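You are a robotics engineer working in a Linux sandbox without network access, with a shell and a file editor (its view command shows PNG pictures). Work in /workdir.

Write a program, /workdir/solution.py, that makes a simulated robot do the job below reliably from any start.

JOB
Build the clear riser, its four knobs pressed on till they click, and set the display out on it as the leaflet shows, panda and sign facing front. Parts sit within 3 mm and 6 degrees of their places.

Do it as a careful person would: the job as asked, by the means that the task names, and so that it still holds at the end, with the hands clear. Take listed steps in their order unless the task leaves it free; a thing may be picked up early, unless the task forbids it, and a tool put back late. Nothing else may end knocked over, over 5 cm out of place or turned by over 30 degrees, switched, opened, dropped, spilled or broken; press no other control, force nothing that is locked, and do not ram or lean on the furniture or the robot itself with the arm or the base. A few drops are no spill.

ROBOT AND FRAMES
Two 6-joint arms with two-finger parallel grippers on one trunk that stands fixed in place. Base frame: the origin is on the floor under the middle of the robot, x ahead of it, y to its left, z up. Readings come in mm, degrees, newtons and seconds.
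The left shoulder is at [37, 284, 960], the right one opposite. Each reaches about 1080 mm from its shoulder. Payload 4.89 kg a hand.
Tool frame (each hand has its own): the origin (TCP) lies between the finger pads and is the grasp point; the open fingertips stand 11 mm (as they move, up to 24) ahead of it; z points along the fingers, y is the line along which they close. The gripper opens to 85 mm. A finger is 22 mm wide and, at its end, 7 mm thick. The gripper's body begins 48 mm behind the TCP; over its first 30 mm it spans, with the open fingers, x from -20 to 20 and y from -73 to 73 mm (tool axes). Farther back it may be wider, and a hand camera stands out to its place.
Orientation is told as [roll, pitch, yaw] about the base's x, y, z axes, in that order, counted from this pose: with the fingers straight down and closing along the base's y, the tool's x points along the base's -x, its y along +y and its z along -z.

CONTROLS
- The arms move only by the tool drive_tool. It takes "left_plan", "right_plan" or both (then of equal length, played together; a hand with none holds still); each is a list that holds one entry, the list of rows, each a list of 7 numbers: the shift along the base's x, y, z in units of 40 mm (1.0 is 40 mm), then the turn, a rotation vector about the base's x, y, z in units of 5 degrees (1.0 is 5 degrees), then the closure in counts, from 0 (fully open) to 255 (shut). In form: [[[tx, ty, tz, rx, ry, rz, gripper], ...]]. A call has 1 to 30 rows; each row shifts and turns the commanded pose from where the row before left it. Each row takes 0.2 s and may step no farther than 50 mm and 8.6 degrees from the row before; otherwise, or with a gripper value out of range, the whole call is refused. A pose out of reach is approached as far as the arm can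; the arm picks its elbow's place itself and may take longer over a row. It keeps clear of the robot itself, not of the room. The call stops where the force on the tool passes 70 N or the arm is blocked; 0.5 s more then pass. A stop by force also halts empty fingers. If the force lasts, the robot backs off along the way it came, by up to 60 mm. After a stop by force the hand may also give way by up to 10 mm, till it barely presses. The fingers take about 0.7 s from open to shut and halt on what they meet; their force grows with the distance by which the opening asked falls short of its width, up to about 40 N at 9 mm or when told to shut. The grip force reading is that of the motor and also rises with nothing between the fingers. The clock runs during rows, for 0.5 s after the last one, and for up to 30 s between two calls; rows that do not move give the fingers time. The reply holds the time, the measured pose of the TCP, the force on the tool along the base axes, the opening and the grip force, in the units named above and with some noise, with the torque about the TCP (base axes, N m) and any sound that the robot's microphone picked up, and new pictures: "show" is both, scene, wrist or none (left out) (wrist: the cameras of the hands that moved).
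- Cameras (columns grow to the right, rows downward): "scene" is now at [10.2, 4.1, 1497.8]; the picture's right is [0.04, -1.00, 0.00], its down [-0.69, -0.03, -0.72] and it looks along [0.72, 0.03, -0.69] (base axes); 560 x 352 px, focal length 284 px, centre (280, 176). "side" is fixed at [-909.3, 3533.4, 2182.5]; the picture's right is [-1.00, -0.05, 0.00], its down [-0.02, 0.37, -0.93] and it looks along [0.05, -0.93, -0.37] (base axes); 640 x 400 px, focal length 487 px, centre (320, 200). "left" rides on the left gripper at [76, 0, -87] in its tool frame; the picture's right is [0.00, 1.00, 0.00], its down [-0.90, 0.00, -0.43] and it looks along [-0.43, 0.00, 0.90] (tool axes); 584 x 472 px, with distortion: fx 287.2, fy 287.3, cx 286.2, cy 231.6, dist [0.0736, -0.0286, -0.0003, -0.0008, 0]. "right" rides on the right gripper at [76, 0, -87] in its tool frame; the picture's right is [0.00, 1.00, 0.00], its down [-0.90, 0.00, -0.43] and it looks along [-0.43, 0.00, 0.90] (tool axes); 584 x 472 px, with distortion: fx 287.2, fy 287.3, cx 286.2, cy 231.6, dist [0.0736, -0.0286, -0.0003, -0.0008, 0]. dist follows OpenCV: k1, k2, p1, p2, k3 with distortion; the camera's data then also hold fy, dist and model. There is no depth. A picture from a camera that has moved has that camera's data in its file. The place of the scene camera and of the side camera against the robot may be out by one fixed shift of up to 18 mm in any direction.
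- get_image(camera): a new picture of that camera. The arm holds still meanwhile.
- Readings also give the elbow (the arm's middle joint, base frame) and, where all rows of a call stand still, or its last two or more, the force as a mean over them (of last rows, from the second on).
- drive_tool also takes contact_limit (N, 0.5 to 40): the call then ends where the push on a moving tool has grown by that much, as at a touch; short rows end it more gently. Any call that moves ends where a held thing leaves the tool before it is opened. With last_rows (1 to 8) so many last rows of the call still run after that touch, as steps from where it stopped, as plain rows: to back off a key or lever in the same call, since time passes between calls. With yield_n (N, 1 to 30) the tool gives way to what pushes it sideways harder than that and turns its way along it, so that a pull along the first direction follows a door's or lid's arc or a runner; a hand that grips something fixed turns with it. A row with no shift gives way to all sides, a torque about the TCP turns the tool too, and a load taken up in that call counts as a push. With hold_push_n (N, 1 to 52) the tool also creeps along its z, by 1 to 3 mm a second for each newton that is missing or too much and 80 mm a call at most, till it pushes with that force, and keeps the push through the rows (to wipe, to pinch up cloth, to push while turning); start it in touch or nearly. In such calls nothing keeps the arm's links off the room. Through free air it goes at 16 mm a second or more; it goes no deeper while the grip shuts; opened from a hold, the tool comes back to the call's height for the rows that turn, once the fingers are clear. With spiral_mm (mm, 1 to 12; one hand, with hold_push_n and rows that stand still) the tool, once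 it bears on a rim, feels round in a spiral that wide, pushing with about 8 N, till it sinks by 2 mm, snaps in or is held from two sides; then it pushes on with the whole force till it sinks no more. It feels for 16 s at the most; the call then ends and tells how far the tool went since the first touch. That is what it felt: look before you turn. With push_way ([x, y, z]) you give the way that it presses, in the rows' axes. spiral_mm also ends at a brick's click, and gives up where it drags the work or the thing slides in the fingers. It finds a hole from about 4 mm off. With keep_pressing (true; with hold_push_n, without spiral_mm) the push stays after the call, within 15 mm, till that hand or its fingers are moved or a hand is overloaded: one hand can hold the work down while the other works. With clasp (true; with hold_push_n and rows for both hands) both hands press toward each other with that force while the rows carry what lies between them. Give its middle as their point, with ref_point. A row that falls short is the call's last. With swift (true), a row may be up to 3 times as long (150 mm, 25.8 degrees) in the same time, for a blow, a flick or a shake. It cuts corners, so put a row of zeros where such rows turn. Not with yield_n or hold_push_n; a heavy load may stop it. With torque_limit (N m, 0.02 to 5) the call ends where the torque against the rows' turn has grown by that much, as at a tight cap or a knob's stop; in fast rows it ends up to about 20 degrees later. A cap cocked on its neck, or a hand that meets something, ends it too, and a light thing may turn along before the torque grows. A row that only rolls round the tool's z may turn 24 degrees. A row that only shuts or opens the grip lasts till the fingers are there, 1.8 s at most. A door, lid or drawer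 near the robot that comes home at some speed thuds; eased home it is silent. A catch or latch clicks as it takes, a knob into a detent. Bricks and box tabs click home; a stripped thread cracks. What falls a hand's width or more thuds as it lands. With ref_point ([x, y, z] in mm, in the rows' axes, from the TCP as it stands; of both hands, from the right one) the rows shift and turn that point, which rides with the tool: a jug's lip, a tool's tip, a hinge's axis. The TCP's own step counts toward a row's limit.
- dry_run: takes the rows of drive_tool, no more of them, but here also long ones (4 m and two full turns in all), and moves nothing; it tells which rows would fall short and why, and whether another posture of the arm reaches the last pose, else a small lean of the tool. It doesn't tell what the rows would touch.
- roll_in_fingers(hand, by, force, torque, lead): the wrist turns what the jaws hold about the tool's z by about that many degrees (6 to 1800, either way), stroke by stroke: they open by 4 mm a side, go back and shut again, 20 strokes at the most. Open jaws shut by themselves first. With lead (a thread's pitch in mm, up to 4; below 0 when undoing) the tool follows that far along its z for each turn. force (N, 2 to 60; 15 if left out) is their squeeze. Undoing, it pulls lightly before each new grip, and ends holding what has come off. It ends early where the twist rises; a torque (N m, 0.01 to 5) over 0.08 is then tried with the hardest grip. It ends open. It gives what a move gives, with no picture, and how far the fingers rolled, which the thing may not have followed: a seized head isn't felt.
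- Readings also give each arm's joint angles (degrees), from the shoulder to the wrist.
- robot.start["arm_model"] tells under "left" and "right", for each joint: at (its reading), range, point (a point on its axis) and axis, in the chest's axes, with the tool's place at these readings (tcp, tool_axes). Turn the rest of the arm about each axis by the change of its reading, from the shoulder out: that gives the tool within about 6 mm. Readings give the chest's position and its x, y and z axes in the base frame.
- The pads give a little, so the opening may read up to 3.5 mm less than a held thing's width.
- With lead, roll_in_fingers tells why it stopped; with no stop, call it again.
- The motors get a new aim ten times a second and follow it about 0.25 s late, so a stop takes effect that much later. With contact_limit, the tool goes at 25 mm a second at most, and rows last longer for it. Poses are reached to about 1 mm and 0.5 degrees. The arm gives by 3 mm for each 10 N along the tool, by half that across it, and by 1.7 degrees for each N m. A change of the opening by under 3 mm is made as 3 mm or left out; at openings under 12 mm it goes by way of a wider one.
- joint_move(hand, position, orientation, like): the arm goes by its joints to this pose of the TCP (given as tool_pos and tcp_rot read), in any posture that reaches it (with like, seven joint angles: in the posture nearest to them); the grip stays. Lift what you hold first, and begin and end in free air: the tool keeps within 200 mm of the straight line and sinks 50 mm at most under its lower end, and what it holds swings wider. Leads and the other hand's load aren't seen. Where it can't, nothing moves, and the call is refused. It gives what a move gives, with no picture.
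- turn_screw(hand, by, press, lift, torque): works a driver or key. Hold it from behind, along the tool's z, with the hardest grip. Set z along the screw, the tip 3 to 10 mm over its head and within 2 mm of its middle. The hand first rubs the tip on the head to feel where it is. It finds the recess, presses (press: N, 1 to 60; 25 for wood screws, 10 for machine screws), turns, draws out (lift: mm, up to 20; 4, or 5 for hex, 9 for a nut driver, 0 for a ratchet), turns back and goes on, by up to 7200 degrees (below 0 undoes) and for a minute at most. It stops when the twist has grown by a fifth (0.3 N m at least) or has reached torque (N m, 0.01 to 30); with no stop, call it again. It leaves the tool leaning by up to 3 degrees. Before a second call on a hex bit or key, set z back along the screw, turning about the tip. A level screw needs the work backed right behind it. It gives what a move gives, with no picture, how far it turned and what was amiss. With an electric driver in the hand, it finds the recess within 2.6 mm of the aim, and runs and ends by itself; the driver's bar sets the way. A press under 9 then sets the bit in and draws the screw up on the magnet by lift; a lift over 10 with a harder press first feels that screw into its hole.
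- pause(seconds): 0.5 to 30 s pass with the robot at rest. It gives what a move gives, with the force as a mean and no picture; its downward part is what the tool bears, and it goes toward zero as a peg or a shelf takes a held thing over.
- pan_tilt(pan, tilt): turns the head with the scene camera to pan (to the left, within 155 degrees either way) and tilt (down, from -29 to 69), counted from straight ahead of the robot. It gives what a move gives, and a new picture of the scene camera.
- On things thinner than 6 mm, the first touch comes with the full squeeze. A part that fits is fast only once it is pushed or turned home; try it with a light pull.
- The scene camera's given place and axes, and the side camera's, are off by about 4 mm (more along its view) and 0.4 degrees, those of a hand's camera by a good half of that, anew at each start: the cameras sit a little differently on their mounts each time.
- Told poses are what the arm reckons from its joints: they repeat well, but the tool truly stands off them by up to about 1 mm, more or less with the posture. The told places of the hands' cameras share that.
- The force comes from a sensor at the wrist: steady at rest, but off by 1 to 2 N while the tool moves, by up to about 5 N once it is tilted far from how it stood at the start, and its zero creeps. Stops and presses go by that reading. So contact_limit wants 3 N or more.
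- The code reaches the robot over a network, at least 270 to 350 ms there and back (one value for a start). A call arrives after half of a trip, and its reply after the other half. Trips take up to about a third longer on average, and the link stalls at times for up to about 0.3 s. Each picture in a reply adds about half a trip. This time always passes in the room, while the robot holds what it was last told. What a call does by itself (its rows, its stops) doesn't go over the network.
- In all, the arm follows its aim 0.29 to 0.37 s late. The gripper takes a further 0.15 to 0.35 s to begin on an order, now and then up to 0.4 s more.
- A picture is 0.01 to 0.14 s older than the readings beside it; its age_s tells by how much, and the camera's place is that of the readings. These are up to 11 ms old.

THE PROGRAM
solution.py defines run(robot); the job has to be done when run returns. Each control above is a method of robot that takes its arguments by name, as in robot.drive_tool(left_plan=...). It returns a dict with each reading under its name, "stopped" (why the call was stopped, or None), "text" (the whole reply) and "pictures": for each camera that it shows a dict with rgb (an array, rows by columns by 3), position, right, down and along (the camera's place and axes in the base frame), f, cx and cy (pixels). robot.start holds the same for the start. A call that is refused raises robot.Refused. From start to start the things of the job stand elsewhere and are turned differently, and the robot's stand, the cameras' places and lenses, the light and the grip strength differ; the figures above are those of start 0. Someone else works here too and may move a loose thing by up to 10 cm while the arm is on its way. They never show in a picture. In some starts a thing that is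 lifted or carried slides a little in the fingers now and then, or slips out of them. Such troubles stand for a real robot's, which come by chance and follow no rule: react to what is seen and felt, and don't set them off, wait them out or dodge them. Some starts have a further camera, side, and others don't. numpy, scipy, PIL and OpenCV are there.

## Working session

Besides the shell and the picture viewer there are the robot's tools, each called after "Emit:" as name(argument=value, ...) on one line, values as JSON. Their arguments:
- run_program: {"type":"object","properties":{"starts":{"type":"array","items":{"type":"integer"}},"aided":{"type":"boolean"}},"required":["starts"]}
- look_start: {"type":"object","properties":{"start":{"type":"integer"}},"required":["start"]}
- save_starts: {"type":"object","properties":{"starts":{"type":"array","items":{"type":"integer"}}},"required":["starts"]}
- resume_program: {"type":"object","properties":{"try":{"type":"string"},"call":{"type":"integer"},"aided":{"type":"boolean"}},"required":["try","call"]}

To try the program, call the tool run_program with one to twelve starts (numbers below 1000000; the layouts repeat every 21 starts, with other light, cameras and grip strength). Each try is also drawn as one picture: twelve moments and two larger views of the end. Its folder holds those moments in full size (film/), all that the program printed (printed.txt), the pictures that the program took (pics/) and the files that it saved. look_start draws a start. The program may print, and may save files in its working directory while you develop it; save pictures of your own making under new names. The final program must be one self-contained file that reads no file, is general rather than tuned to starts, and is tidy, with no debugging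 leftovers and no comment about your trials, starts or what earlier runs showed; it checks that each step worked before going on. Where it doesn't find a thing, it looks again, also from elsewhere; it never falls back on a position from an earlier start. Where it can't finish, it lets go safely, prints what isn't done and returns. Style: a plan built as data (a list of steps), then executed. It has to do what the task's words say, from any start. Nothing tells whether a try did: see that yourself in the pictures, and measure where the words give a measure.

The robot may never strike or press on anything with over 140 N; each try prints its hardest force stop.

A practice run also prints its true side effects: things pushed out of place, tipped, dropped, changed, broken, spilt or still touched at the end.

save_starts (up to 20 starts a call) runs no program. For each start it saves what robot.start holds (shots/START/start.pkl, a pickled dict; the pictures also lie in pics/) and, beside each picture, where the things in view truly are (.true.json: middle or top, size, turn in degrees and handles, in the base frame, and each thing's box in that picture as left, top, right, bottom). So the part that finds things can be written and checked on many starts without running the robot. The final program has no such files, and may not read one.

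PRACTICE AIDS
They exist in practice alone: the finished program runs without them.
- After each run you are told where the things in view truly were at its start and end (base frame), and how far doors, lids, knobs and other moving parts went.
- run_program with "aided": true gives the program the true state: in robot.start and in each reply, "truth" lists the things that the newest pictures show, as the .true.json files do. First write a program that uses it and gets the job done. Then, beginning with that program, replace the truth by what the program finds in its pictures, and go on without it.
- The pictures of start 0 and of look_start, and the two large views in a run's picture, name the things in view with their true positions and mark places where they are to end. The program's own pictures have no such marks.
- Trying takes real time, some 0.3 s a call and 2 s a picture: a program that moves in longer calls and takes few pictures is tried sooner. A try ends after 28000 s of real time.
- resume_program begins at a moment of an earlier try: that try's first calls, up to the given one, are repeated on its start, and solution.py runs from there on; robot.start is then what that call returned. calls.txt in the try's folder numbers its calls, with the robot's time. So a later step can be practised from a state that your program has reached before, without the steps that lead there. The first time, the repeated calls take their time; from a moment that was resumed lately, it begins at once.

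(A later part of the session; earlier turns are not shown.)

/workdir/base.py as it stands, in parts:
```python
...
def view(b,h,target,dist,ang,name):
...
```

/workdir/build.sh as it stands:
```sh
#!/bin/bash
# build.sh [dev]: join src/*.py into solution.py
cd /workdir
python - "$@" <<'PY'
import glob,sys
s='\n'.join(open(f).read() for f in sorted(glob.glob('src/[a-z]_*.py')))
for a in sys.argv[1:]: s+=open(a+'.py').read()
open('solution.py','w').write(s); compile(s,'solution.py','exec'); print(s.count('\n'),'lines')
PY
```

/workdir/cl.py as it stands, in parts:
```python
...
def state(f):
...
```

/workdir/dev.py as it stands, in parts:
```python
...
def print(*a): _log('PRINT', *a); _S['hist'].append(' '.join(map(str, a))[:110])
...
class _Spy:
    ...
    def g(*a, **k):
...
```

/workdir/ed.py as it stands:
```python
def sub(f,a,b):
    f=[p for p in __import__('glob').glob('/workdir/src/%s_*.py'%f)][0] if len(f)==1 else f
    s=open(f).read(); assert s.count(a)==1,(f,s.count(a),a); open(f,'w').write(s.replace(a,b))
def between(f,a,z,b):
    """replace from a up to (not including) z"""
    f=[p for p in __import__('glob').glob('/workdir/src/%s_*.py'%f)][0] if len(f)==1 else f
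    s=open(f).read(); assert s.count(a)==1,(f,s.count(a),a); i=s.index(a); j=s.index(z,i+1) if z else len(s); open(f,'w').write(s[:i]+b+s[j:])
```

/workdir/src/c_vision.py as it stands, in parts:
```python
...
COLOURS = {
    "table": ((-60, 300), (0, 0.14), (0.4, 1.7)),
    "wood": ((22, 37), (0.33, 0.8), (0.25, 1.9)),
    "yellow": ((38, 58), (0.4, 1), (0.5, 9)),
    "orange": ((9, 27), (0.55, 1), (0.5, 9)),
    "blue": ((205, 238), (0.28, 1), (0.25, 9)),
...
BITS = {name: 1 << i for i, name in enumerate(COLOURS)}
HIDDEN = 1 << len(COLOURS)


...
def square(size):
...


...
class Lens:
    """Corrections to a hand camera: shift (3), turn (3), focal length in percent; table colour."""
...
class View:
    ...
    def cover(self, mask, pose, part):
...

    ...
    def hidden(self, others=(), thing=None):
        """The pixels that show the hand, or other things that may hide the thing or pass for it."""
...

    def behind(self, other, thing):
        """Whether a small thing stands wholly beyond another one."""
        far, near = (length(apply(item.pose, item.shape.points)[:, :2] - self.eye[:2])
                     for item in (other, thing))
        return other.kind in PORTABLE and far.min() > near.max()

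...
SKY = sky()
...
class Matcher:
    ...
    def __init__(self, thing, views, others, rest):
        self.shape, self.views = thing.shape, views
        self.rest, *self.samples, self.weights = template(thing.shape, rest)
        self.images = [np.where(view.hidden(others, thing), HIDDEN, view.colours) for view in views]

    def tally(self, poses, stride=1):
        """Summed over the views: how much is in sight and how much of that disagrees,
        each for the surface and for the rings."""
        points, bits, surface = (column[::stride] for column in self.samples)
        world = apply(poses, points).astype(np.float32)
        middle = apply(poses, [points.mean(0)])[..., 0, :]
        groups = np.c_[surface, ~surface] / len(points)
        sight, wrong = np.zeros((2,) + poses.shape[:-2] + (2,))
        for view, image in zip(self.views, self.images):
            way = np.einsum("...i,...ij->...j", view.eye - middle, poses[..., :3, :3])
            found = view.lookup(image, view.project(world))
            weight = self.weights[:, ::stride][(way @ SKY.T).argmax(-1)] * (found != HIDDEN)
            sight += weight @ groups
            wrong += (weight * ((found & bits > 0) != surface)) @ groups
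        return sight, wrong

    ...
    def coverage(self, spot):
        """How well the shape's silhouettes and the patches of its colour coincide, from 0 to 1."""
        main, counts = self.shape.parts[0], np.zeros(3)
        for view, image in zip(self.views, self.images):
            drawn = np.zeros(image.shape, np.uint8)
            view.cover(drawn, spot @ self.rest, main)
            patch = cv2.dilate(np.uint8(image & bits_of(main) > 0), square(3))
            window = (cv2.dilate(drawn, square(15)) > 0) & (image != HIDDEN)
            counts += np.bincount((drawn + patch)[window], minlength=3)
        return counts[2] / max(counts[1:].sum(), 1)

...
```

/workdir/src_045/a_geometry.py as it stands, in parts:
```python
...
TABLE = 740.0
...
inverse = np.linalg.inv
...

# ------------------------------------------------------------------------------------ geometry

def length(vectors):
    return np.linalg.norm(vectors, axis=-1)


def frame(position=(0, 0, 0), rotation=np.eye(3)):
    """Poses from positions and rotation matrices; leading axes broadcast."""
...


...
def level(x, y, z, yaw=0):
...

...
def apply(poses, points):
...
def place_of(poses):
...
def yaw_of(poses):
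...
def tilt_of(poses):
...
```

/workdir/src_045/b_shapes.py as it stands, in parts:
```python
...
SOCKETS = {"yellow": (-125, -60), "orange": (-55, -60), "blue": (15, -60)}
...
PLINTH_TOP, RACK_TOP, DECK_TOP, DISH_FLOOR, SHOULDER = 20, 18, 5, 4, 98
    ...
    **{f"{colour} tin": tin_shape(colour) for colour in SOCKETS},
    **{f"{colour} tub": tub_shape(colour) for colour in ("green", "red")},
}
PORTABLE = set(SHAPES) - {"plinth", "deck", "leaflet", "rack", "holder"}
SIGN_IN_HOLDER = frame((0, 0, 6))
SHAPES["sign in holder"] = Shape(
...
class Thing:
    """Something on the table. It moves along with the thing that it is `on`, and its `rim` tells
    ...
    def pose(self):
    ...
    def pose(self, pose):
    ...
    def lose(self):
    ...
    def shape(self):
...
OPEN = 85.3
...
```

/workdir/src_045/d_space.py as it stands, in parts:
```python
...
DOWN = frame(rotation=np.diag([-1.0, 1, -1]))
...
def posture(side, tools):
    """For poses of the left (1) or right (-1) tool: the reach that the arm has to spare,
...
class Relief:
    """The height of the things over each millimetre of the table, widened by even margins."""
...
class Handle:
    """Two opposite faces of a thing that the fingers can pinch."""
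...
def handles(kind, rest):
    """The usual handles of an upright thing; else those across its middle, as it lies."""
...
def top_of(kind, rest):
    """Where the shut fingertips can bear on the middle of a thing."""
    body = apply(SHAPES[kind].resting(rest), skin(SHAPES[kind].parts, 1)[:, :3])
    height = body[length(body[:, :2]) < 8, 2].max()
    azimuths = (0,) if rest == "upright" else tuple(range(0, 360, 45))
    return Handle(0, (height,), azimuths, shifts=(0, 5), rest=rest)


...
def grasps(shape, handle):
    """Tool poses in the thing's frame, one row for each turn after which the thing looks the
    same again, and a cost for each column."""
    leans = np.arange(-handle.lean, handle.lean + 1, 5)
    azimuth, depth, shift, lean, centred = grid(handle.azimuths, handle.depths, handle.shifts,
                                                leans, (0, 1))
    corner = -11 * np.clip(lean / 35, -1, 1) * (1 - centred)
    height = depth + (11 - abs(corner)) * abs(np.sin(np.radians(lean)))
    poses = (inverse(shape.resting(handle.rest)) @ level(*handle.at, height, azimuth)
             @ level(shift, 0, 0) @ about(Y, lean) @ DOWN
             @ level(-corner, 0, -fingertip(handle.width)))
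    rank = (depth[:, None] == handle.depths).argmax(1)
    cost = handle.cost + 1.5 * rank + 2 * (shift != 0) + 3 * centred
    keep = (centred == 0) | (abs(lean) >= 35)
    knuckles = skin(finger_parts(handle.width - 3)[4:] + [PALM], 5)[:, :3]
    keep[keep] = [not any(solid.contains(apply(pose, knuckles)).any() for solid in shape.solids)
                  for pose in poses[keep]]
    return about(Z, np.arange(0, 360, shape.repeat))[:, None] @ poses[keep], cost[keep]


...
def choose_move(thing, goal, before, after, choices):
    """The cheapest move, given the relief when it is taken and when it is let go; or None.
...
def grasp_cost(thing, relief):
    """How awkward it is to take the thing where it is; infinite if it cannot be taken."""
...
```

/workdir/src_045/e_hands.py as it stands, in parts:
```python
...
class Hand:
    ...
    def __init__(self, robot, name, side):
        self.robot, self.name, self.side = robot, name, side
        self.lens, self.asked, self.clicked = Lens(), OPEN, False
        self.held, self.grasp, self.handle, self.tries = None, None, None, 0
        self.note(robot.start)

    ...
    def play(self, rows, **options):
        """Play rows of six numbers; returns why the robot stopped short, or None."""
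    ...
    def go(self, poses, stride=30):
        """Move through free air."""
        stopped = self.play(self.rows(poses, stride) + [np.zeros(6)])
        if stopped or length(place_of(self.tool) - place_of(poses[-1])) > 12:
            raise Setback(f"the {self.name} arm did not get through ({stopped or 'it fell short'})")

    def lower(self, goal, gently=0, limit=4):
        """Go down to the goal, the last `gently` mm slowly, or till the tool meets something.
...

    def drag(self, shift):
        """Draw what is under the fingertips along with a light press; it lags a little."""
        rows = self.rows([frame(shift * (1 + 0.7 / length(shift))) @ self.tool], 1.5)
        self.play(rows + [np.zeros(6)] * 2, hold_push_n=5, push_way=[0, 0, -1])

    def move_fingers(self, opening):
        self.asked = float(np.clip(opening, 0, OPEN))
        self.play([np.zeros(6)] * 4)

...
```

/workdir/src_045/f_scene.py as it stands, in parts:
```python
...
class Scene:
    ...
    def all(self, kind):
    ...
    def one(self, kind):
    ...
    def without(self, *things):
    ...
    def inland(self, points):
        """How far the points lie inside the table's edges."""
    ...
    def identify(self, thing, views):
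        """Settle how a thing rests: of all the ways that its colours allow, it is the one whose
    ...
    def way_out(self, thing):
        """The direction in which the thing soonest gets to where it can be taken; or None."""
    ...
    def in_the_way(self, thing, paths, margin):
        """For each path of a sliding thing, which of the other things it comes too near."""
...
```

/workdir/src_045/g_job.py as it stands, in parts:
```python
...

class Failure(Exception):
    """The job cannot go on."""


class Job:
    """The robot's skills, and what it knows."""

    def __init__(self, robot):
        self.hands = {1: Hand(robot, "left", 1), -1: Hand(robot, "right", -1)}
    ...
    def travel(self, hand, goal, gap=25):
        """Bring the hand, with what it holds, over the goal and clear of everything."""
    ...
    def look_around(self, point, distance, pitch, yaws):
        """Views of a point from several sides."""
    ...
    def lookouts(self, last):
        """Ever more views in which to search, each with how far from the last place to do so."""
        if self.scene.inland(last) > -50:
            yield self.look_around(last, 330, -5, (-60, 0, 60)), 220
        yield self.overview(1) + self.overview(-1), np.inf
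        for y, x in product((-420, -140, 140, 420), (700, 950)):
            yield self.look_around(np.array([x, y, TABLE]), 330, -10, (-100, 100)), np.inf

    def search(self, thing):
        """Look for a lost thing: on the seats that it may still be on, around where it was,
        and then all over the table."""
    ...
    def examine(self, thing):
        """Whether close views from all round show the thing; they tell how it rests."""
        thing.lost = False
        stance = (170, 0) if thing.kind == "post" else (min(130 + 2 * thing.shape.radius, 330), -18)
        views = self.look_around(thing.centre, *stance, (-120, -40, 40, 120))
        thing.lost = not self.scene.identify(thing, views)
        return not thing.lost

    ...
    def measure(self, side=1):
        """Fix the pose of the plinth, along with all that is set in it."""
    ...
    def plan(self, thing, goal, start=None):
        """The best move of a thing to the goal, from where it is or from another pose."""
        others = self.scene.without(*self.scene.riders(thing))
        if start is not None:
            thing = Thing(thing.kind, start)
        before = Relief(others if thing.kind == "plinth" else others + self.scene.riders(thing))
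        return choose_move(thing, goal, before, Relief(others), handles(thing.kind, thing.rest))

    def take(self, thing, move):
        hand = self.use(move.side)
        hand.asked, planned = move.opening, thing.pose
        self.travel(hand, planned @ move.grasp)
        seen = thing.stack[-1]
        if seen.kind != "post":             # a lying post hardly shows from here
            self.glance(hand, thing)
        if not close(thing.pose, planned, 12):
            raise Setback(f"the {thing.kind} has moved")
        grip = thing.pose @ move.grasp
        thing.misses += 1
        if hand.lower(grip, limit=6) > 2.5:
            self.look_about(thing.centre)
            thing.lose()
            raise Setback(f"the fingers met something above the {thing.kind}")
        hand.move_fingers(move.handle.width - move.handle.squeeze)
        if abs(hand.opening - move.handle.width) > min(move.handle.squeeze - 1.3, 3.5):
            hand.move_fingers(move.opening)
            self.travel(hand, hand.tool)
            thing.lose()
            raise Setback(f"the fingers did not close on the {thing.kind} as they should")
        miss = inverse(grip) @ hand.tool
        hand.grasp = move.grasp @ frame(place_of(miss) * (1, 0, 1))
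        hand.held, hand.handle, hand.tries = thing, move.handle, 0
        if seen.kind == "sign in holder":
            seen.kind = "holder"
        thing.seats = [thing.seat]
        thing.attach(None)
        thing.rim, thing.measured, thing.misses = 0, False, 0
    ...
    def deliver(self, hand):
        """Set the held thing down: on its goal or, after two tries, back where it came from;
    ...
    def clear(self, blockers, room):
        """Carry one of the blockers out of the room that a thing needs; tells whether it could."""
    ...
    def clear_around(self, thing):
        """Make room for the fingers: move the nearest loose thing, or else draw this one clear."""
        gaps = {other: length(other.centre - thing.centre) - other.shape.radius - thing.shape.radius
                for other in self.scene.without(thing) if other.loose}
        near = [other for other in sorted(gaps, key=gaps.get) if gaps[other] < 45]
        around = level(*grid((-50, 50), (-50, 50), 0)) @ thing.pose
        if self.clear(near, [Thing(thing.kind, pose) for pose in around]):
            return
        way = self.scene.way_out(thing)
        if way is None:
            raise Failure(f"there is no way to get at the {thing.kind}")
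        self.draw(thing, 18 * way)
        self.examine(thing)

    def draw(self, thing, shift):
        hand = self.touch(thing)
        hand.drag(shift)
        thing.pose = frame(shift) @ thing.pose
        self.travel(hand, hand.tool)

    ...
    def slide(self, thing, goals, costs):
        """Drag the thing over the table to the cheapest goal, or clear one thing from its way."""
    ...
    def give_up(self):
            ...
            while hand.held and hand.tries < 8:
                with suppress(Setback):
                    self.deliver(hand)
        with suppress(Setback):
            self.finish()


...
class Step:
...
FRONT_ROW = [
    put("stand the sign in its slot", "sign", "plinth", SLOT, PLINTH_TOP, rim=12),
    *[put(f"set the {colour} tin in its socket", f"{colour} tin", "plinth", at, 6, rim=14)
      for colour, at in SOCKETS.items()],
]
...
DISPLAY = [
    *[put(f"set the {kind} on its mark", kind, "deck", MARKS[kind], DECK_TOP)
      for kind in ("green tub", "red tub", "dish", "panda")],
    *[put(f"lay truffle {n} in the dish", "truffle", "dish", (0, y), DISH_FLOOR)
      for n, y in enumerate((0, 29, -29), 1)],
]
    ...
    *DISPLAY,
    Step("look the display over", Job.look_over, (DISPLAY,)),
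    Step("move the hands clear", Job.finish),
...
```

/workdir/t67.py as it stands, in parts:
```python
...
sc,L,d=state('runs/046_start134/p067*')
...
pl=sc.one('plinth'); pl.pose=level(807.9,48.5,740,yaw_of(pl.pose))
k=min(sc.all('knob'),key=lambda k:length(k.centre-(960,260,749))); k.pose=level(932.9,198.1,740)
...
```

```bash
cd /workdir && cat > p1.py <<'E'
from ed import *
sub('c','HIDDEN = 1 << len(COLOURS)\n','HIDDEN, VEILED = 1 << len(COLOURS), 2 << len(COLOURS)\n')
sub('c','''    def behind(self, other, thing):''','''    def veiled(self, others):
        """The pixels in which the deck, once it is on its posts, pales whatever is below it."""
        mask = np.zeros(self.rgb.shape[:2], np.uint8)
        for deck in [other for other in others if other.kind == "deck" and other.on]:
            for part in deck.shape.parts:
                self.cover(mask, deck.pose, part)
        return mask > 0

    def behind(self, other, thing):''')
sub('c','''        self.images = [np.where(view.hidden(others, thing), HIDDEN, view.colours) for view in views]
''','''        self.images = [np.where(view.hidden(others, thing), HIDDEN,
                                view.colours | VEILED * view.veiled(others)) for view in views]

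    @staticmethod
    def blind(spots):
        """The bits of the pixels that tell nothing about a thing on each of these spots."""
        return np.where(spots[..., 2, 3:] < TABLE + SHOULDER, HIDDEN | VEILED, HIDDEN)
''')
sub('c','''            weight = self.weights[:, ::stride][(way @ SKY.T).argmax(-1)] * (found != HIDDEN)
''','''            weight = self.weights[:, ::stride][(way @ SKY.T).argmax(-1)]
            weight *= found & self.blind(poses) == 0
''')
sub('c','''            window = (cv2.dilate(drawn, square(15)) > 0) & (image != HIDDEN)''','''            window = (cv2.dilate(drawn, square(15)) > 0) & (image & self.blind(spot) == 0)''')
sub('d','''    keep = (centred == 0) | (abs(lean) >= 35)''','''    keep = (centred == 0) | (abs(lean) >= 35) & (handle.width > 0)''')
sub('d','''       for colour in ("green", "red")},
}
''','''       for colour in ("green", "red")},
}
PLINTH_BY_TIN = [Handle(36.4, (23, 32), (90, 270), SOCKETS["blue"])]
''')
sub('g','''        others = self.scene.without(*self.scene.riders(thing))
        if start is not None:
            thing = Thing(thing.kind, start)
        before = Relief(others if thing.kind == "plinth" else others + self.scene.riders(thing))
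        return choose_move(thing, goal, before, Relief(others), handles(thing.kind, thing.rest))
''','''        others = self.scene.without(*self.scene.riders(thing))
        if start is not None:
            thing = Thing(thing.kind, start)
        riders, choices = self.scene.riders(thing), handles(thing.kind, thing.rest)
        if thing.kind == "plinth":          # the fingers reach into its sockets while they are empty
            riders = riders[1:]
            choices = PLINTH_BY_TIN if self.scene.one("blue tin") in riders else choices
        return choose_move(thing, goal, Relief(others + riders), Relief(others), choices)
''')
sub('g','''        """Make room for the fingers: move the nearest loose thing, or else draw this one clear."""''',
'''        """Make room for the fingers: move the nearest loose thing, the riser, or this thing."""''')
sub('g','''        way = self.scene.way_out(thing)
''','''        if thing.on is None and self.tow(thing.centre):
            self.examine(thing)
            return
        way = self.scene.way_out(thing)
''')
sub('g','''    def draw(self, thing, shift):''','''    def tow(self, point):
        """Draw the riser toward the table's edge if the point is close behind it.
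        Tells whether there was room and cause to set about that."""
        plinth = self.scene.one("plinth")
        aside, behind, _ = apply(inverse(plinth.pose), [point])[0]
        spare = self.scene.inland(place_of(plinth.pose) * X) - 120
        if not (self.scene.one("deck").on and spare > 30 and abs(aside) < 290 and 0 < behind < 250):
            return False
        way = np.r_[SOCKETS["blue"], 0]     # pulled along this line, it does not turn about the tin
        self.slide(plinth, plinth.pose @ frame([spare * way / length(way)]), np.zeros(1))
        self.measure()
        return True

    def draw(self, thing, shift):''')
sub('g','''            yield self.look_around(np.array([x, y, TABLE]), 330, -10, (-100, 100)), np.inf
''','''            yield self.look_around(np.array([x, y, TABLE]), 330, -10, (-100, 100)), np.inf
        while not any(hand.held for hand in self.hands.values()) and self.tow(last):
            yield self.look_around(last, 330, -5, (-60, 0, 60)), 220
''')
E
python p1.py && cat >> t67.py <<'E'
k.lost=False; k.pose=level(933,187,740); k.on=None
j=Job.__new__(Job); j.scene=sc
spare=sc.inland(place_of(pl.pose)*X)-120; way=np.r_[SOCKETS['blue'],0]; g=pl.pose@frame([spare*way/length(way)]); print(spare,place_of(g))
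m=j.plan(pl,g[0]); T=pl.pose@m.grasp; print(m.side,m.cost,m.opening,place_of(T),tilt_of(T@DOWN),posture(m.side,T)[:2])
pl.pose=g[0]; print(grasp_cost(k,Relief(sc.without(k))))
E
sed -i 's/^m=choose_move.*$/print("touch",choose_move(k,k.pose,rel,rel,[top_of("knob","upright")]))/' t67.py; python t67.py; python t66.py | head -8 | cut -c1-150
```

```text
leaflet [1045.8  339.8  740. ] -90.53127689003779 rack [950.8 392.7 740. ] 73.38429675938387
grasp inf way [0.2 1.  0. ]
touch None
(307, 309, 311) True lying 0 [937.6 191.6 750. ] None
(414, 417, 419) True lying 0 [942.9 201.  750. ] None
(313, 315, 317) True lying 0 [939.  203.2 750. ] None
(400, 402, 404, 407) True lying 0 [924.8 195.5 750. ] None
(488, 490, 492, 494) True lying 0 [927.2 190.9 750. ] None
(692, 694, 696, 698) True lying 0 [943.4 186.5 750. ] None
95.90006103515623 [[714.8  25.7 740. ]]
-1 1.7623162182720118 51.4 [747.8  33.8 795.1] 0.0 (np.float64(99.77804699961905), np.float64(24.33723814008156))
0.3675236002790909
True [807.9  48.5 740. ]
[array([837.8, 346.3, 740. ]), array([791.8, 288.7, 740. ]), array([960.8, 260.2, 740. ]), array([770.4, 415.3, 740. ])]
277 True [960.5 260.1 740. ] [961.  260.3 877.7]
True lying 0 [940.1 198.4 750. ] None
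True upright [932.9 198.1 740. ] None
(np.int64(31), np.float64(0.9117647058823529))
(np.int64(27), np.float64(0.8181818181818182))
(np.int64(11), np.float64(0.3142857142857143))
```

```bash
cd /workdir && cat > x14.py <<'E'

def _extra(job, robot):
    job.scene.one('plinth').pose = level(807.9, 48.5, 740, yaw_of(job.scene.one('plinth').pose))
    k = min(job.scene.all('knob'), key=lambda k: length(k.centre - (960, 260, 749))); k.lose()
E
cat > x15.py <<'E'

def _extra(job, robot):
    p = job.scene.one('plinth'); print('towed', job.tow(place_of(p.pose) + (130, 0, 0)), place_of(p.pose), yaw_of(p.pose))
E
python rs.py 046_start134 67 x14; ls runs/046_start142/p*.pkl | tail -3
```

```text
2273 lines
resume at call 257 set knob 1 on its post
runs/046_start142/p110_check_r.pkl
runs/046_start142/p111_look_at_ends_r.pkl
runs/046_start142/p112_look_at_ends_r.pkl
```

Emit:
resume_program(try="045_start134", call=256, aided=true)

```text
start 134: the program ran to its end; ended at 1231 s after 185 calls; force stops 0; side effects: none; picture: runs/047_start134/film.png
truly, at the start (base frame, mm): riser plinth middle [863.0, 41.0, 756.0], turned -91.0 degrees; riser post middle [970.0, 463.0, 801.0], turned -107.0 degrees; riser post middle [957.0, 417.0, 801.0], turned -107.0 degrees; riser post middle [943.0, 371.0, 801.0], turned -107.0 degrees; riser post middle [929.0, 325.0, 801.0], turned -107.0 degrees; clear riser deck middle [679.0, 57.0, 755.0], turned -89.0 degrees; small cocoa tub middle [898.0, -401.0, 784.0], turned 128.0 degrees; small cocoa tub middle [796.0, -337.0, 784.0], turned 56.0 degrees; panda ornament middle [684.0, -174.0, 780.0], turned 160.0 degrees; oblong sweet dish middle [903.0, -241.0, 750.0], turned -82.0 degrees; foil truffle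 middle [802.0, -417.0, 750.0], turned -132.0 degrees; foil truffle middle [651.0, -275.0, 750.0], turned -36.0 degrees; roast sample tin middle [773.0, 341.0, 771.0], turned -169.0 degrees; roast sample tin middle [858.0, 456.0, 771.0], turned -63.0 degrees; roast sample tin middle [697.0, 459.0, 771.0], turned 175.0 degrees; cocoa sign middle [690.0, -366.0, 776.0], turned -90.0 degrees
truly, at the end (base frame, mm): riser plinth middle [793.0, 44.0, 756.0], turned -87.0 degrees; riser post middle [797.0, -118.0, 803.0], turned -148.0 degrees; riser post middle [783.0, 207.0, 803.0], turned -117.0 degrees; riser post middle [873.0, -115.0, 803.0], turned -147.0 degrees; riser post middle [859.0, 210.0, 803.0], turned -117.0 degrees; clear riser deck middle [829.0, 46.0, 860.0], turned -87.0 degrees; small cocoa tub middle [898.0, -401.0, 784.0], turned 128.0 degrees; small cocoa tub middle [796.0, -337.0, 784.0], turned 56.0 degrees; panda ornament middle [731.0, -251.0, 780.0], turned -90.0 degrees; oblong sweet dish middle [903.0, -241.0, 750.0], turned -82.0 degrees; foil truffle middle [802.0, -417.0, 750.0], turned -132.0 degrees; foil truffle middle [651.0, -275.0, 750.0], turned -36.0 degrees; foil truffle middle [842.0, -480.0, 750.0], turned 173.0 degrees; roast sample tin middle [728.0, 167.0, 777.0], turned 179.0 degrees; roast sample tin middle [732.0, 97.0, 777.0], turned -92.0 degrees; roast sample tin middle [651.0, 26.0, 758.0], turned -96.0 degrees
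1 setbacks; ['Stopped the plinth is nowhere to be seen']
```

```bash
cd /workdir && grep -v -E "^ *[0-9.]+   look" runs/047_start134/log.txt | grep -v -E "#[0-9]+ [lr] .* g 0  ->" | cut -c1-210 | grep -n "" | sed -n '1,12p;34,52p'
```

```text
1: 672.4 STEP set knob 1 on its post call 1
2: 687.2   discover knob True lying 0 like 0.53 [940.4 200.9 750. ] -147.1 err [ 0.9 -3.   1. ] yaw 0.0 tilt 90.0/0 0.5s
3: 709.6   identify knob True upright [932.8 198.1 740. ] 0.0 err [ 0.8 -0.9 -0. ] yaw 0.0 tilt 0.0/0 1.9s
4: 709.6   plan panda upright [ 684.6 -174.3  740. ] -> [ 730. -250.  740.] R c1.9 w43 o58 | lean 0 roll 121 spare 255 | lean 0 roll 3 spare 235 0.9s
5: 737.1   #17 r 22 d [  54.8  345.7 -196.2] g 81  -> [684.4, -174.3, 863.2] F [0.0, -0.4, 0.2] w 58.1 0.0 
6: 737.1   confirm panda True n 189 share 0.72 like 0.85 [ 683.9 -174.2  740. ] 159.7 err [-0.1 -0.2 -0.5] yaw -0.3 tilt 0.0/0
7: 739.5   #19 r 2 d [-0.5  0.1  0. ] g 81  -> [684.4, -174.5, 863.2] F [0.3, -0.2, 0.0] w 58.1 0.1 
8: 743.8   #20 r 17 d [ -0.5   0.3 -78. ] g 81 {'contact_limit': 6} -> [684.4, -174.8, 785.2] F [0.0, -0.3, 0.7] w 58.1 0.1 
9: 746.1   #21 r 4 d [0. 0. 0.] g 162  -> [684.4, -174.8, 785.4] F [0.2, -0.2, 1.3] w 43.0 36.9 
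10: 751.5   #22 r 22 d [ 46.  -75.2  52. ] g 162  -> [731.0, -249.5, 836.4] F [-0.2, -0.2, -1.1] w 43.0 37.0 
11: 752.9   #23 r 2 d [-0.6 -0.5  0. ] g 162  -> [729.9, -249.3, 836.1] F [-0.4, 0.1, -0.9] w 43.0 36.6 
12: 757.2   #24 r 17 d [  0.5  -0.7 -52.7] g 162 {'contact_limit': 4} -> [730.9, -250.7, 785.7] F [-0.7, -0.5, 1.9] w 43.0 37.0 
34: 917.8   discover plinth True upright like 0.59 [793.7  43.4 740. ] -87.6 err [ 0.6 -0.7  0. ] yaw -0.6 tilt 0.0/0 0.5s
35: 943.2   identify plinth False upright [793.7  43.4 740. ] -87.6 err [ 0.6 -0.7  0. ] yaw -0.6 tilt 0.0/0 0.6s
36: 943.2   discover plinth True upright like 0.59 [793.7  43.4 740. ] -87.6 err [ 0.6 -0.7  0. ] yaw -0.6 tilt 0.0/0 0.5s
37: 968.4   identify plinth False upright [793.7  43.4 740. ] -87.6 err [ 0.6 -0.7  0. ] yaw -0.6 tilt 0.0/0 0.6s
38: 989.9   #103 r 7 d [90.7 69.7 19.9] g 126  -> [719.8, -449.9, 1079.4] F [0.1, -0.2, -0.4] w 43.8 0.1 
39: 993.4   #105 r 10 d [110.2 249.9   0.6] g 126  -> [830.7, -200.2, 1080.4] F [-0.1, 0.2, -0.4] w 43.8 0.1 
40: 996.7   #107 r 9 d [-210.7  120.2   -0.4] g 126  -> [619.9, -80.1, 1080.2] F [0.0, -0.6, -0.6] w 43.8 0.1 
41: 996.7   discover plinth True upright like 0.60 [795.6  38.7 740. ] -86.8 err [ 2.5 -5.3  0. ] yaw 0.2 tilt 0.0/0 1.5s
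42:1002.4   #109 r 14 d [  10.1 -439.9  -20.2] g 126  -> [630.1, -520.8, 1059.5] F [0.8, 0.1, -0.6] w 43.8 0.0 
43:1022.7   identify plinth False upright [795.6  38.7 740. ] -86.8 err [ 2.5 -5.3  0. ] yaw 0.2 tilt 0.0/0 0.7s
44:1022.7   discover plinth True upright like 0.60 [795.2  39.5 740. ] -87.0 err [ 2.1 -4.5  0. ] yaw 0.0 tilt 0.0/0 1.2s
45:1048.6   identify plinth False upright [795.2  39.5 740. ] -87.0 err [ 2.1 -4.5  0. ] yaw 0.0 tilt 0.0/0 0.6s
46:1048.6   discover plinth True upright like 0.59 [795.7  38.5 740. ] -86.8 err [ 2.6 -5.5  0. ] yaw 0.2 tilt 0.0/0 1.0s
47:1074.2   identify plinth False upright [795.7  38.5 740. ] -86.8 err [ 2.6 -5.5  0. ] yaw 0.2 tilt 0.0/0 0.6s
48:1096.2   discover plinth False upright like 0.00 [795.7  38.5 740. ] -86.8 err [ 2.6 -5.5  0. ] yaw 0.2 tilt 0.0/0 0.3s
49:1114.4   discover plinth False upright like 0.00 [795.7  38.5 740. ] -86.8 err [ 2.6 -5.5  0. ] yaw 0.2 tilt 0.0/0 0.3s
50:1132.3   discover plinth False upright like 0.00 [795.7  38.5 740. ] -86.8 err [ 2.6 -5.5  0. ] yaw 0.2 tilt 0.0/0 0.4s
51:1150.4   discover plinth False upright like 0.00 [795.7  38.5 740. ] -86.8 err [ 2.6 -5.5  0. ] yaw 0.2 tilt 0.0/0 0.4s
52:1170.0   discover plinth False upright like 0.00 [795.7  38.5 740. ] -86.8 err [ 2.6 -5.5  0. ] yaw 0.2 tilt 0.0/0 0.3s
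```

```bash
cd /workdir && grep -v -E "^ *[0-9.]+   look" runs/047_start134/log.txt | grep -v -E "#[0-9]+ [lr] .* g 0  ->" | cut -c1-230 | sed -n '18,33p'
```

```text
 819.6   plan plinth upright [807.7  48.5 740. ] -> [714.8  25.6 740. ] R c1.8 w36 o51 | lean 0 roll 24 spare 100 | lean 0 roll 26 spare 190 0.2s
 846.1   #49 r 22 d [ 117.2  553.7 -194.3] g 101  -> [746.9, 34.3, 865.3] F [0.1, -0.6, -0.4] w 51.1 0.1 
 846.1   confirm plinth True n 650 share 0.61 like 0.73 [806.8  48.9 740. ] -90.2 err [-0.3 -0.1  0. ] yaw -0.2 tilt 0.0/0
 848.2   #51 r 2 d [-0.1 -0.2  0. ] g 101  -> [748.0, 34.1, 865.3] F [0.4, -0.3, 0.2] w 51.1 0.0 
 852.3   #52 r 16 d [ -1.2   0.  -70.2] g 101 {'contact_limit': 6} -> [746.1, 33.7, 795.7] F [-0.4, 0.2, 0.0] w 51.1 0.1 
 854.6   #53 r 4 d [0. 0. 0.] g 182  -> [746.2, 33.9, 794.9] F [0.4, -0.2, 0.5] w 36.4 37.0 
 860.6   #54 r 25 d [-92.  -23.2   0. ] g 182  -> [654.4, 10.2, 795.0] F [0.4, 0.1, -0.5] w 36.0 36.8 
 862.9   #55 r 4 d [0. 0. 0.] g 126  -> [654.4, 10.1, 795.0] F [0.4, 0.1, 0.1] w 43.8 0.1 
 864.9   #56 r 5 d [ 0.   0.  59.9] g 126  -> [655.1, 9.8, 855.0] F [-0.1, -0.2, -0.4] w 43.8 0.0 
 866.9   #57 r 5 d [ 0.  0. 70.] g 126  -> [655.1, 9.8, 925.3] F [0.1, -0.6, -0.1] w 43.8 0.1 
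 866.9   confirm plinth False n 124 share 0.11 like 0.29 [714.8  24.9 740. ] -90.1 err [-78.3 -19.1   0. ] yaw -3.1 tilt 0.0/0
 866.9 PRINT set knob 1 on its post: the plinth is not where it was; trying again
 872.4   #59 r 18 d [ -25.1 -529.8  134.7] g 126  -> [629.3, -519.7, 1060.1] F [0.1, -0.2, -0.2] w 43.8 0.1 
 881.4   confirm plinth False n 318 share 0.13 like 0.44 [714.8  24.9 740. ] -90.1 err [-78.3 -19.1   0. ] yaw -3.1 tilt 0.0/0
 895.5   discover plinth True upright like 0.58 [793.7  43.4 740. ] -87.6 err [ 0.6 -0.6  0. ] yaw -0.6 tilt 0.0/0 0.8s
 917.8   identify plinth False upright [793.7  43.4 740. ] -87.6 err [ 0.6 -0.6  0. ] yaw -0.6 tilt 0.0/0 0.6s
```

```bash
cd /workdir && cat > p2.py <<'E'
from ed import *
sub('d','''PLINTH_BY_TIN = [Handle(36.4, (23, 32), (90, 270), SOCKETS["blue"])]
''','')
between('g','''        riders, choices = self.scene.riders(thing), handles''','''
    def take(''','''        before = Relief(others if thing.kind == "plinth" else others + self.scene.riders(thing))
        return choose_move(thing, goal, before, Relief(others), handles(thing.kind, thing.rest))
''')
sub('d','''    """Where the shut fingertips can bear on the middle of a thing."""
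''','''    """Where the shut fingertips can bear on a thing: on its middle, or in front of the tins."""
    if kind == "plinth":
        return Handle(0, (PLINTH_TOP,), (90, 270), (-8, -85))
''')
between('e','''    def drag(self, shift):''','''
    def move_fingers''','''    def drag(self, shift, force):
        """Draw what is under the fingertips along, pressing on it; it lags a little."""
        far, still = length(shift) + 0.7, [np.zeros(6)] * 2
        rows = self.rows([frame(far * shift / length(shift)) @ self.tool], max(far / 25, 1.5))
        self.play(still + rows + still, hold_push_n=force, push_way=[0, 0, -1])
''')
between('g','''        way = np.r_[SOCKETS["blue"], 0] ''','''        self.travel(hand, hand.tool)

    def touch''','''        path = plinth.pose @ level(0, np.linspace(-10, -spare, 5), 0)
        others, blocked = self.scene.in_the_way(plinth, path[None], 7)
        if blocked.any():
            return self.clear([other for other in compress(others, blocked[0]) if other.loose],
                              [Thing("plinth", pose) for pose in path])
        self.draw(plinth, place_of(path[-1]) - place_of(plinth.pose), 30)
        self.measure()
        return True

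    def draw(self, thing, shift, force=5):
        hand = self.touch(thing)
        hand.drag(shift, force)
        thing.pose, thing.measured = frame(shift) @ thing.pose, False
''')
sub('g','''        thing.lost = not self.scene.identify(thing, views)
''','''        built = self.scene.one("deck").on is thing      # then too little of its colour shows
        thing.lost = not (self.scene.confirm if built else self.scene.identify)(thing, views)
''')
E
python p2.py && python rs.py 046_start134 67 x14 && awk 'length>100' src/*.py | wc -l
```

```text
2277 lines
resume at call 257 set knob 1 on its post
0
```

Emit:
resume_program(try="045_start134", call=256, aided=true)

```text
start 134: the program ran to its end; ended at 730 s after 17 calls; force stops 0; side effects: none; picture: runs/048_start134/film.png
truly, at the start (base frame, mm): riser plinth middle [863.0, 41.0, 756.0], turned -91.0 degrees; riser post middle [970.0, 463.0, 801.0], turned -107.0 degrees; riser post middle [957.0, 417.0, 801.0], turned -107.0 degrees; riser post middle [943.0, 371.0, 801.0], turned -107.0 degrees; riser post middle [929.0, 325.0, 801.0], turned -107.0 degrees; clear riser deck middle [679.0, 57.0, 755.0], turned -89.0 degrees; small cocoa tub middle [898.0, -401.0, 784.0], turned 128.0 degrees; small cocoa tub middle [796.0, -337.0, 784.0], turned 56.0 degrees; panda ornament middle [684.0, -174.0, 780.0], turned 160.0 degrees; oblong sweet dish middle [903.0, -241.0, 750.0], turned -82.0 degrees; foil truffle middle [802.0, -417.0, 750.0], turned -132.0 degrees; foil truffle middle [651.0, -275.0, 750.0], turned -36.0 degrees; roast sample tin middle [773.0, 341.0, 771.0], turned -169.0 degrees; roast sample tin middle [858.0, 456.0, 771.0], turned -63.0 degrees;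 roast sample tin middle [697.0, 459.0, 771.0], turned 175.0 degrees; cocoa sign middle [690.0, -366.0, 776.0], turned -90.0 degrees
truly, at the end (base frame, mm): riser plinth middle [807.0, 49.0, 756.0], turned -90.0 degrees; riser post middle [804.0, -113.0, 803.0], turned -150.0 degrees; riser post middle [804.0, 212.0, 804.0], turned -119.0 degrees; riser post middle [879.0, -113.0, 804.0], turned -150.0 degrees; riser post middle [880.0, 212.0, 803.0], turned -120.0 degrees; clear riser deck middle [842.0, 49.0, 860.0], turned -90.0 degrees; small cocoa tub middle [898.0, -401.0, 784.0], turned 128.0 degrees; small cocoa tub middle [796.0, -337.0, 784.0], turned 56.0 degrees; panda ornament middle [684.0, -174.0, 780.0], turned 160.0 degrees; oblong sweet dish middle [903.0, -241.0, 750.0], turned -82.0 degrees; foil truffle middle [802.0, -417.0, 750.0], turned -132.0 degrees; foil truffle middle [651.0, -275.0, 750.0], turned -36.0 degrees; foil truffle middle [842.0, -480.0, 750.0], turned 173.0 degrees; roast sample tin middle [747.0, 174.0, 777.0], turned 176.0 degrees; roast sample tin middle [747.0, 104.0, 777.0], turned -94.0 degrees; roast sample tin middle [748.0, 35.0, 777.0], turned 129.0 degrees
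0 setbacks; ['Stopped there is no way to reach the plinth']
```

```bash
cd /workdir && tail -4 runs/048_start134/log.txt | cut -c1-200; cat > t70.py <<'E'
from cl import *
for f in ('runs/046_start134/p067*','runs/046_start142/p112*'):
  sc,L,d=state(f); pl=sc.one('plinth'); rel=Relief(sc.without(pl))
  for at in ((-8,-85),(-20,-85),(-20,-80),(-20,-88),(49,-85),(0,-90)):
    m=choose_move(pl,pl.pose,rel,rel,[Handle(0,(PLINTH_TOP,),(90,270),at)])
    if m: T=pl.pose@m.grasp; print(at,m.side,round(m.cost,1),place_of(T),T[:3,2].round(2).tolist(),posture(m.side,T)[1].round())
    else: print(at,None)
E
python t70.py
```

```text
 729.3   #16 l 22 d [-241.8  318.3  146.5] g 0  -> [630.3, 520.4, 1060.2] F [0.3, -0.1, 0.3] w 85.0 0.1 
 729.3 PRINT Stopped there is no way to reach the plinth
 729.3 END cpu 16 calls 16 pics 7
 729.3 PRINT GRADE knob unseen; knob unseen; knob unseen; knob unseen; sign unseen; BAD tub far y-34 t0; BAD tub far y-34 t0; BAD panda far y-110 t0; BAD dish far y8 t0; BAD truffle far y0 t0; BAD tru
(-8, -85) None
(-20, -85) 1 7.1 [719.7  66.8 786.5] [0.34, -0.0, -0.94] 19.0
(-20, -80) 1 15.5 [719.9  66.8 785.6] [0.64, -0.0, -0.77] 17.0
(-20, -88) 1 4.4 [717.4  66.8 786.3] [0.26, -0.0, -0.97] 19.0
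(49, -85) 1 8.7 [720.   -2.2 786.3] [0.26, -0.0, -0.97] 24.0
(0, -90) None
(-8, -85) None
(-20, -85) -1 7.1 [715.1  29.7 786.5] [0.34, 0.01, -0.94] 24.0
(-20, -80) -1 15.5 [715.3  29.7 785.6] [0.64, 0.03, -0.77] 22.0
(-20, -88) -1 4.4 [712.8  29.6 786.3] [0.26, 0.01, -0.97] 24.0
(49, -85) -1 7.1 [718.  -39.3 786.5] [0.34, 0.01, -0.94] 19.0
(0, -90) None
```

```bash
cd /workdir && python -c "
from ed import *
sub('d','(90, 270), (-8, -85))','(90, 270), (-20, -87))')" && python rs.py 046_start134 67 x14
```

```text
2277 lines
resume at call 257 set knob 1 on its post
```

Emit:
resume_program(try="045_start134", call=256, aided=true)

```text
start 134: the program ran to its end; ended at 1049 s after 116 calls; force stops 8, the hardest at 104 N; side effects: rd deck is still touched; picture: runs/049_start134/film.png
truly, at the start (base frame, mm): riser plinth middle [863.0, 41.0, 756.0], turned -91.0 degrees; riser post middle [970.0, 463.0, 801.0], turned -107.0 degrees; riser post middle [957.0, 417.0, 801.0], turned -107.0 degrees; riser post middle [943.0, 371.0, 801.0], turned -107.0 degrees; riser post middle [929.0, 325.0, 801.0], turned -107.0 degrees; clear riser deck middle [679.0, 57.0, 755.0], turned -89.0 degrees; small cocoa tub middle [898.0, -401.0, 784.0], turned 128.0 degrees; small cocoa tub middle [796.0, -337.0, 784.0], turned 56.0 degrees; panda ornament middle [684.0, -174.0, 780.0], turned 160.0 degrees; oblong sweet dish middle [903.0, -241.0, 750.0], turned -82.0 degrees; foil truffle middle [802.0, -417.0, 750.0], turned -132.0 degrees; foil truffle middle [651.0, -275.0, 750.0], turned -36.0 degrees; roast sample tin middle [773.0, 341.0, 771.0], turned -169.0 degrees; roast sample tin middle [858.0, 456.0, 771.0], turned -63.0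 degrees; roast sample tin middle [697.0, 459.0, 771.0], turned 175.0 degrees; cocoa sign middle [690.0, -366.0, 776.0], turned -90.0 degrees
truly, at the end (base frame, mm): riser plinth middle [814.0, 77.0, 756.0], turned -92.0 degrees; riser post middle [806.0, -85.0, 803.0], turned -167.0 degrees; riser post middle [892.0, 303.0, 748.0], turned 70.0 degrees; riser post middle [882.0, -88.0, 803.0], turned -138.0 degrees; riser post middle [896.0, 244.0, 805.0], turned -168.0 degrees; clear riser deck middle [822.0, 394.0, 811.0], turned 132.0 degrees; small cocoa tub middle [898.0, -401.0, 784.0], turned 128.0 degrees; small cocoa tub middle [796.0, -337.0, 784.0], turned 56.0 degrees; panda ornament middle [741.0, -231.0, 780.0], turned -90.0 degrees; oblong sweet dish middle [903.0, -241.0, 750.0], turned -82.0 degrees; foil truffle middle [802.0, -417.0, 750.0], turned -132.0 degrees; foil truffle middle [651.0, -275.0, 750.0], turned -36.0 degrees; foil truffle middle [842.0, -480.0, 750.0], turned 173.0 degrees; roast sample tin middle [817.0, 158.0, 778.0], turned -99.0 degrees; roast sample tin middle [768.0, 130.0, 777.0], turned -115.0 degrees; roast sample tin middle [773.0, 68.0, 778.0], turned 88.0 degrees
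21 setbacks; ['Stopped too many attempts']
```

```bash
cd /workdir && grep -v -E "^ *[0-9.]+   look" runs/049_start134/log.txt | cut -c1-260 > /tmp/l.txt; grep -n -E "hold_push|PRINT|stopped|confirm plinth" /tmp/l.txt | cut -c1-250 | head -16
```

```text
13: 737.3   #18 l 24 d [ -0.1   0.  -80.6] g 255 {'contact_limit': 4} -> [719.4, 69.6, 786.1] F [0.8, 1.2, 0.5] w 0.0 28.1 stopped in row 21: TOUCH
14: 744.2   #19 l 30 d [-96.6   0.5   0. ] g 255 {'hold_push_n': 30} -> [629.8, 68.9, 765.8] F [16.7, 1.3, 29.9] w 0.0 28.3 
16: 746.2 PRINT set knob 1 on its post: the left arm did not get through (it fell short); trying again
24: 764.7   confirm plinth False n 69 share 0.08 like 0.05 [712.  49. 740.] -90.3 err [-95.1  -0.    0. ] yaw -0.3 tilt 0.0/0
26: 768.5   confirm plinth False n 110 share 0.12 like 0.00 [712.  49. 740.] -90.3 err [-95.1  -0.    0. ] yaw -0.3 tilt 0.0/0
27: 768.5 PRINT set knob 1 on its post: the plinth is not where it was; trying again
30: 778.5   confirm plinth False n 172 share 0.08 like 0.15 [712.  49. 740.] -90.3 err [-95.1  -0.    0. ] yaw -0.3 tilt 0.0/0
39: 815.1   confirm plinth True n 2505 share 0.64 like 0.81 [807.7  48.5 740. ] -90.1 err [ 0.6 -0.5  0. ] yaw -0.1 tilt 0.0/0
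41: 822.7   confirm plinth True n 574 share 0.64 like 0.69 [807.4  48.7 740. ] -90.2 err [ 0.3 -0.3  0. ] yaw -0.2 tilt 0.0/0
43: 829.9   #51 l 19 d [  0.3   0.3 -47.3] g 204 {'contact_limit': 4} -> [881.9, 211.0, 879.5] F [-0.4, -0.5, 1.9] w 19.9 16.7 stopped in row 19: TOUCH
46: 833.8   confirm plinth True n 604 share 0.68 like 0.55 [807.5  48.6 740. ] -90.1 err [ 0.4 -0.4  0. ] yaw -0.1 tilt 0.0/0
58: 876.8   #63 r 17 d [  0.8  -0.8 -53.2] g 162 {'contact_limit': 4} -> [741.3, -230.6, 785.6] F [-0.1, -0.3, 0.6] w 43.0 37.4 stopped in row 17: TOUCH
74: 959.8   #85 l 24 d [ -0.5   0.8 -80.2] g 255 {'contact_limit': 4} -> [718.5, 69.9, 785.8] F [0.7, 0.9, 1.0] w 0.0 29.7 stopped in row 23: TOUCH
75: 966.6   #86 l 29 d [-96.2   0.2   0. ] g 255 {'hold_push_n': 30} -> [631.5, 69.3, 765.8] F [17.5, 2.0, 30.7] w 0.0 29.6 
77: 968.6 PRINT set knob 2 on its post: the left arm did not get through (it fell short); trying again
83: 976.5 PRINT set knob 2 on its post: the knob is not where it was; trying again
```

```bash
cd /workdir && sed -n '14,18p;75,92p' /tmp/l.txt | cut -c1-250
```

```text
 744.2   #19 l 30 d [-96.6   0.5   0. ] g 255 {'hold_push_n': 30} -> [629.8, 68.9, 765.8] F [16.7, 1.3, 29.9] w 0.0 28.3 
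 746.2   #20 l 5 d [ 0.   0.  90.5] g 255  -> [622.4, 68.9, 840.5] F [1.0, 1.1, 0.3] w 0.0 28.5 
 746.2 PRINT set knob 1 on its post: the left arm did not get through (it fell short); trying again
 746.2   plan knob upright [791.8 288.7 740. ] -> [786.3 211.6 851.4] L c1.6 w20 o35 | lean 10 roll 28 spare 148 | lean 10 roll -9 spare 106 0.3s
 749.7   #21 l 11 d [170.3 220.3  61.8] g 151  -> [793.2, 289.6, 902.9] F [-0.5, -0.7, 0.4] w 34.6 0.0 
 966.6   #86 l 29 d [-96.2   0.2   0. ] g 255 {'hold_push_n': 30} -> [631.5, 69.3, 765.8] F [17.5, 2.0, 30.7] w 0.0 29.6 
 968.6   #87 l 5 d [ 0.   0.  90.9] g 255  -> [623.8, 69.6, 841.2] F [0.9, 1.0, 0.5] w 0.0 29.8 
 968.6 PRINT set knob 2 on its post: the left arm did not get through (it fell short); trying again
 968.6   plan knob upright [932.8 198.1 740. ] -> [ 785.2 -114.4  851.4] L c1.2 w20 o35 | lean 5 roll 52 spare 36 | lean 5 roll 44 spare 25 0.3s
 973.6   #88 l 14 d [308.6 128.1  -1.5] g 151  -> [932.1, 198.2, 839.0] F [-0.1, 0.2, 1.0] w 34.6 0.1 heard: thud
 973.6   confirm knob False n 20 share 0.47 like 0.00 [932.8 198.1 740. ] 0.0 err [ 0.8 -0.9 -0. ] yaw 0.0 tilt 0.0/0
 976.5   #90 l 7 d [  0.   0. 110.] g 151  -> [931.7, 198.3, 949.4] F [0.6, 0.5, 0.4] w 35.3 0.1 
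 976.5   confirm knob False n 11 share 0.41 like 0.46 [932.8 198.1 740. ] 0.0 err [ 0.8 -0.9 -0. ] yaw 0.0 tilt 0.0/0
 976.5 PRINT set knob 2 on its post: the knob is not where it was; trying again
 983.0   #92 l 20 d [-40.9  72.5  -5.9] g 0  -> [891.1, 269.8, 943.4] F [0.3, -0.1, 0.6] w 85.0 0.1 
 986.9   #94 l 12 d [-42.3 -71.7   0.1] g 0  -> [848.9, 197.7, 943.5] F [0.4, 0.5, 0.6] w 85.0 0.1 
 990.8   #96 l 12 d [ 41.9 -72.3  -0. ] g 0  -> [890.6, 125.5, 943.5] F [-0.2, 0.3, 0.7] w 85.0 0.1 
 990.8   discover knob True lying 0 like 0.00 [937.2 193.3 750. ] 130.6 err [-0.6  1.1  1. ] yaw -0.0 tilt 90.0/0 0.5s
 998.8   #98 l 30 d [  36.7   82.1 -139.3] g 0  -> [934.0, 211.4, 835.2] F [-5.8, 6.3, 49.9] w 80.5 0.1 
 998.8 PRINT set knob 2 on its post: the left arm did not get through (it fell short); trying again
 998.8   plan knob lying 0 [937.2 193.3 750. ] -> [930. 200. 740.] L c13.7 w20 o35 | lean 40 roll -45 spare 151 | lean 50 roll 78 spare 56 0.3s
1006.5   #99 l 14 d [-12.8   0.5 -25.7] g 150  -> [933.2, 213.6, 835.6] F [-8.4, 2.2, 7.1] w 75.2 1.2 stops so far: 1, the hardest at 87 N | stopped in row 7: the force on the tool passed its limit at 87 N (the readings are from after the stop); the 
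1006.5 PRINT set knob 2 on its post: the left arm did not get through (stopped in row 7 (left hand): the force on the tool passed its limit at 87 N (the readings are from after the stop); the commanded pose is now the measured one); trying again
```

```bash
cd /workdir && cp src_045/e_hands.py src/e_hands.py && cat > p3.py <<'E'
from ed import *
sub('d','''    """Where the shut fingertips can bear on a thing: on its middle, or in front of the tins."""
    if kind == "plinth":
        return Handle(0, (PLINTH_TOP,), (90, 270), (-20, -87))
''','''    """Where the shut fingertips can bear on the middle of a thing."""
''')
sub('g','''        before = Relief(others if thing.kind == "plinth" else others + self.scene.riders(thing))
''','''        hollow = thing.kind == "plinth"     # the fingers reach into its sockets
        before = Relief(others + self.scene.riders(thing)[hollow:])
''')
between('g','''    def tow(self, point):''','''        self.travel(hand, hand.tool)

    def touch''','''    def tow(self, point):
        """If the point is close behind the riser, do the next thing toward sliding that forward:
        take out a tin from beside its handle, or slide it. Tells whether anything was done."""
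        plinth = self.scene.one("plinth")
        aside, behind, _ = apply(inverse(plinth.pose), [point])[0]
        spare = self.scene.inland(place_of(plinth.pose) * X) - 120
        if not (self.scene.one("deck").on and spare > 30 and abs(aside) < 290 and 0 < behind < 250):
            return False
        goals = plinth.pose @ level(0, [-spare], 0)
        tins = [tin for tin in map(self.scene.one, ("orange tin", "blue tin")) if tin.on is plinth]
        if tins:
            return self.clear(tins, [Thing("plinth", goals[0])])
        self.slide(plinth, goals, np.zeros(1))
        self.measure()
        return True

    def draw(self, thing, shift):
        hand = self.touch(thing)
        hand.drag(shift)
        thing.pose = frame(shift) @ thing.pose
''')
sub('g','''            self.examine(thing)
            return
        way =''','''            return
        way =''')
sub('g','''    Step("look the display over", Job.look_over, (DISPLAY,)),''','''    Step("look the display over", Job.look_over, (FRONT_ROW + DISPLAY,)),''')
sub('g','''class Failure(Exception):
    """The job cannot go on."""


''','')
sub('a','''

# ------------------------------------------------------------------------------------ geometry
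''','''

class Failure(Exception):
    """The job cannot go on."""


# ------------------------------------------------------------------------------------ geometry
''')
sub('e','''        self.lens, self.asked, self.clicked = Lens(), OPEN, False
''','''        self.lens, self.asked, self.clicked, self.knocks = Lens(), OPEN, False, 0
''')
sub('e','''        stopped = self.play(self.rows(poses, stride) + [np.zeros(6)])
''','''        stopped = self.play(self.rows(poses, stride) + [np.zeros(6)])
        self.knocks += bool(stopped)
        if stopped and self.knocks > 2:
            raise Failure(f"the {self.name} arm keeps running into things")
''')
sub('g','''                with suppress(Setback):
                    self.deliver(hand)
        with suppress(Setback):
''','''                with suppress(Setback, Failure):
                    self.deliver(hand)
        with suppress(Setback, Failure):
''')
E
python p3.py && python rs.py 046_start134 67 x14 && awk 'length>100' src/*.py | wc -l; grep -h -o "did not get through (stopped in row [0-9]* ([a-z]* hand): .\{40\}" runs/0[234]*/log.txt | sed 's/.*hand): //' | sed 's/[0-9]\+ N/N/' | sort | uniq -c
```

```text
2276 lines
resume at call 257 set knob 1 on its post
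0
      8 the force on the tool passed its limit a
      2 the held thing left the tool; the comman
```

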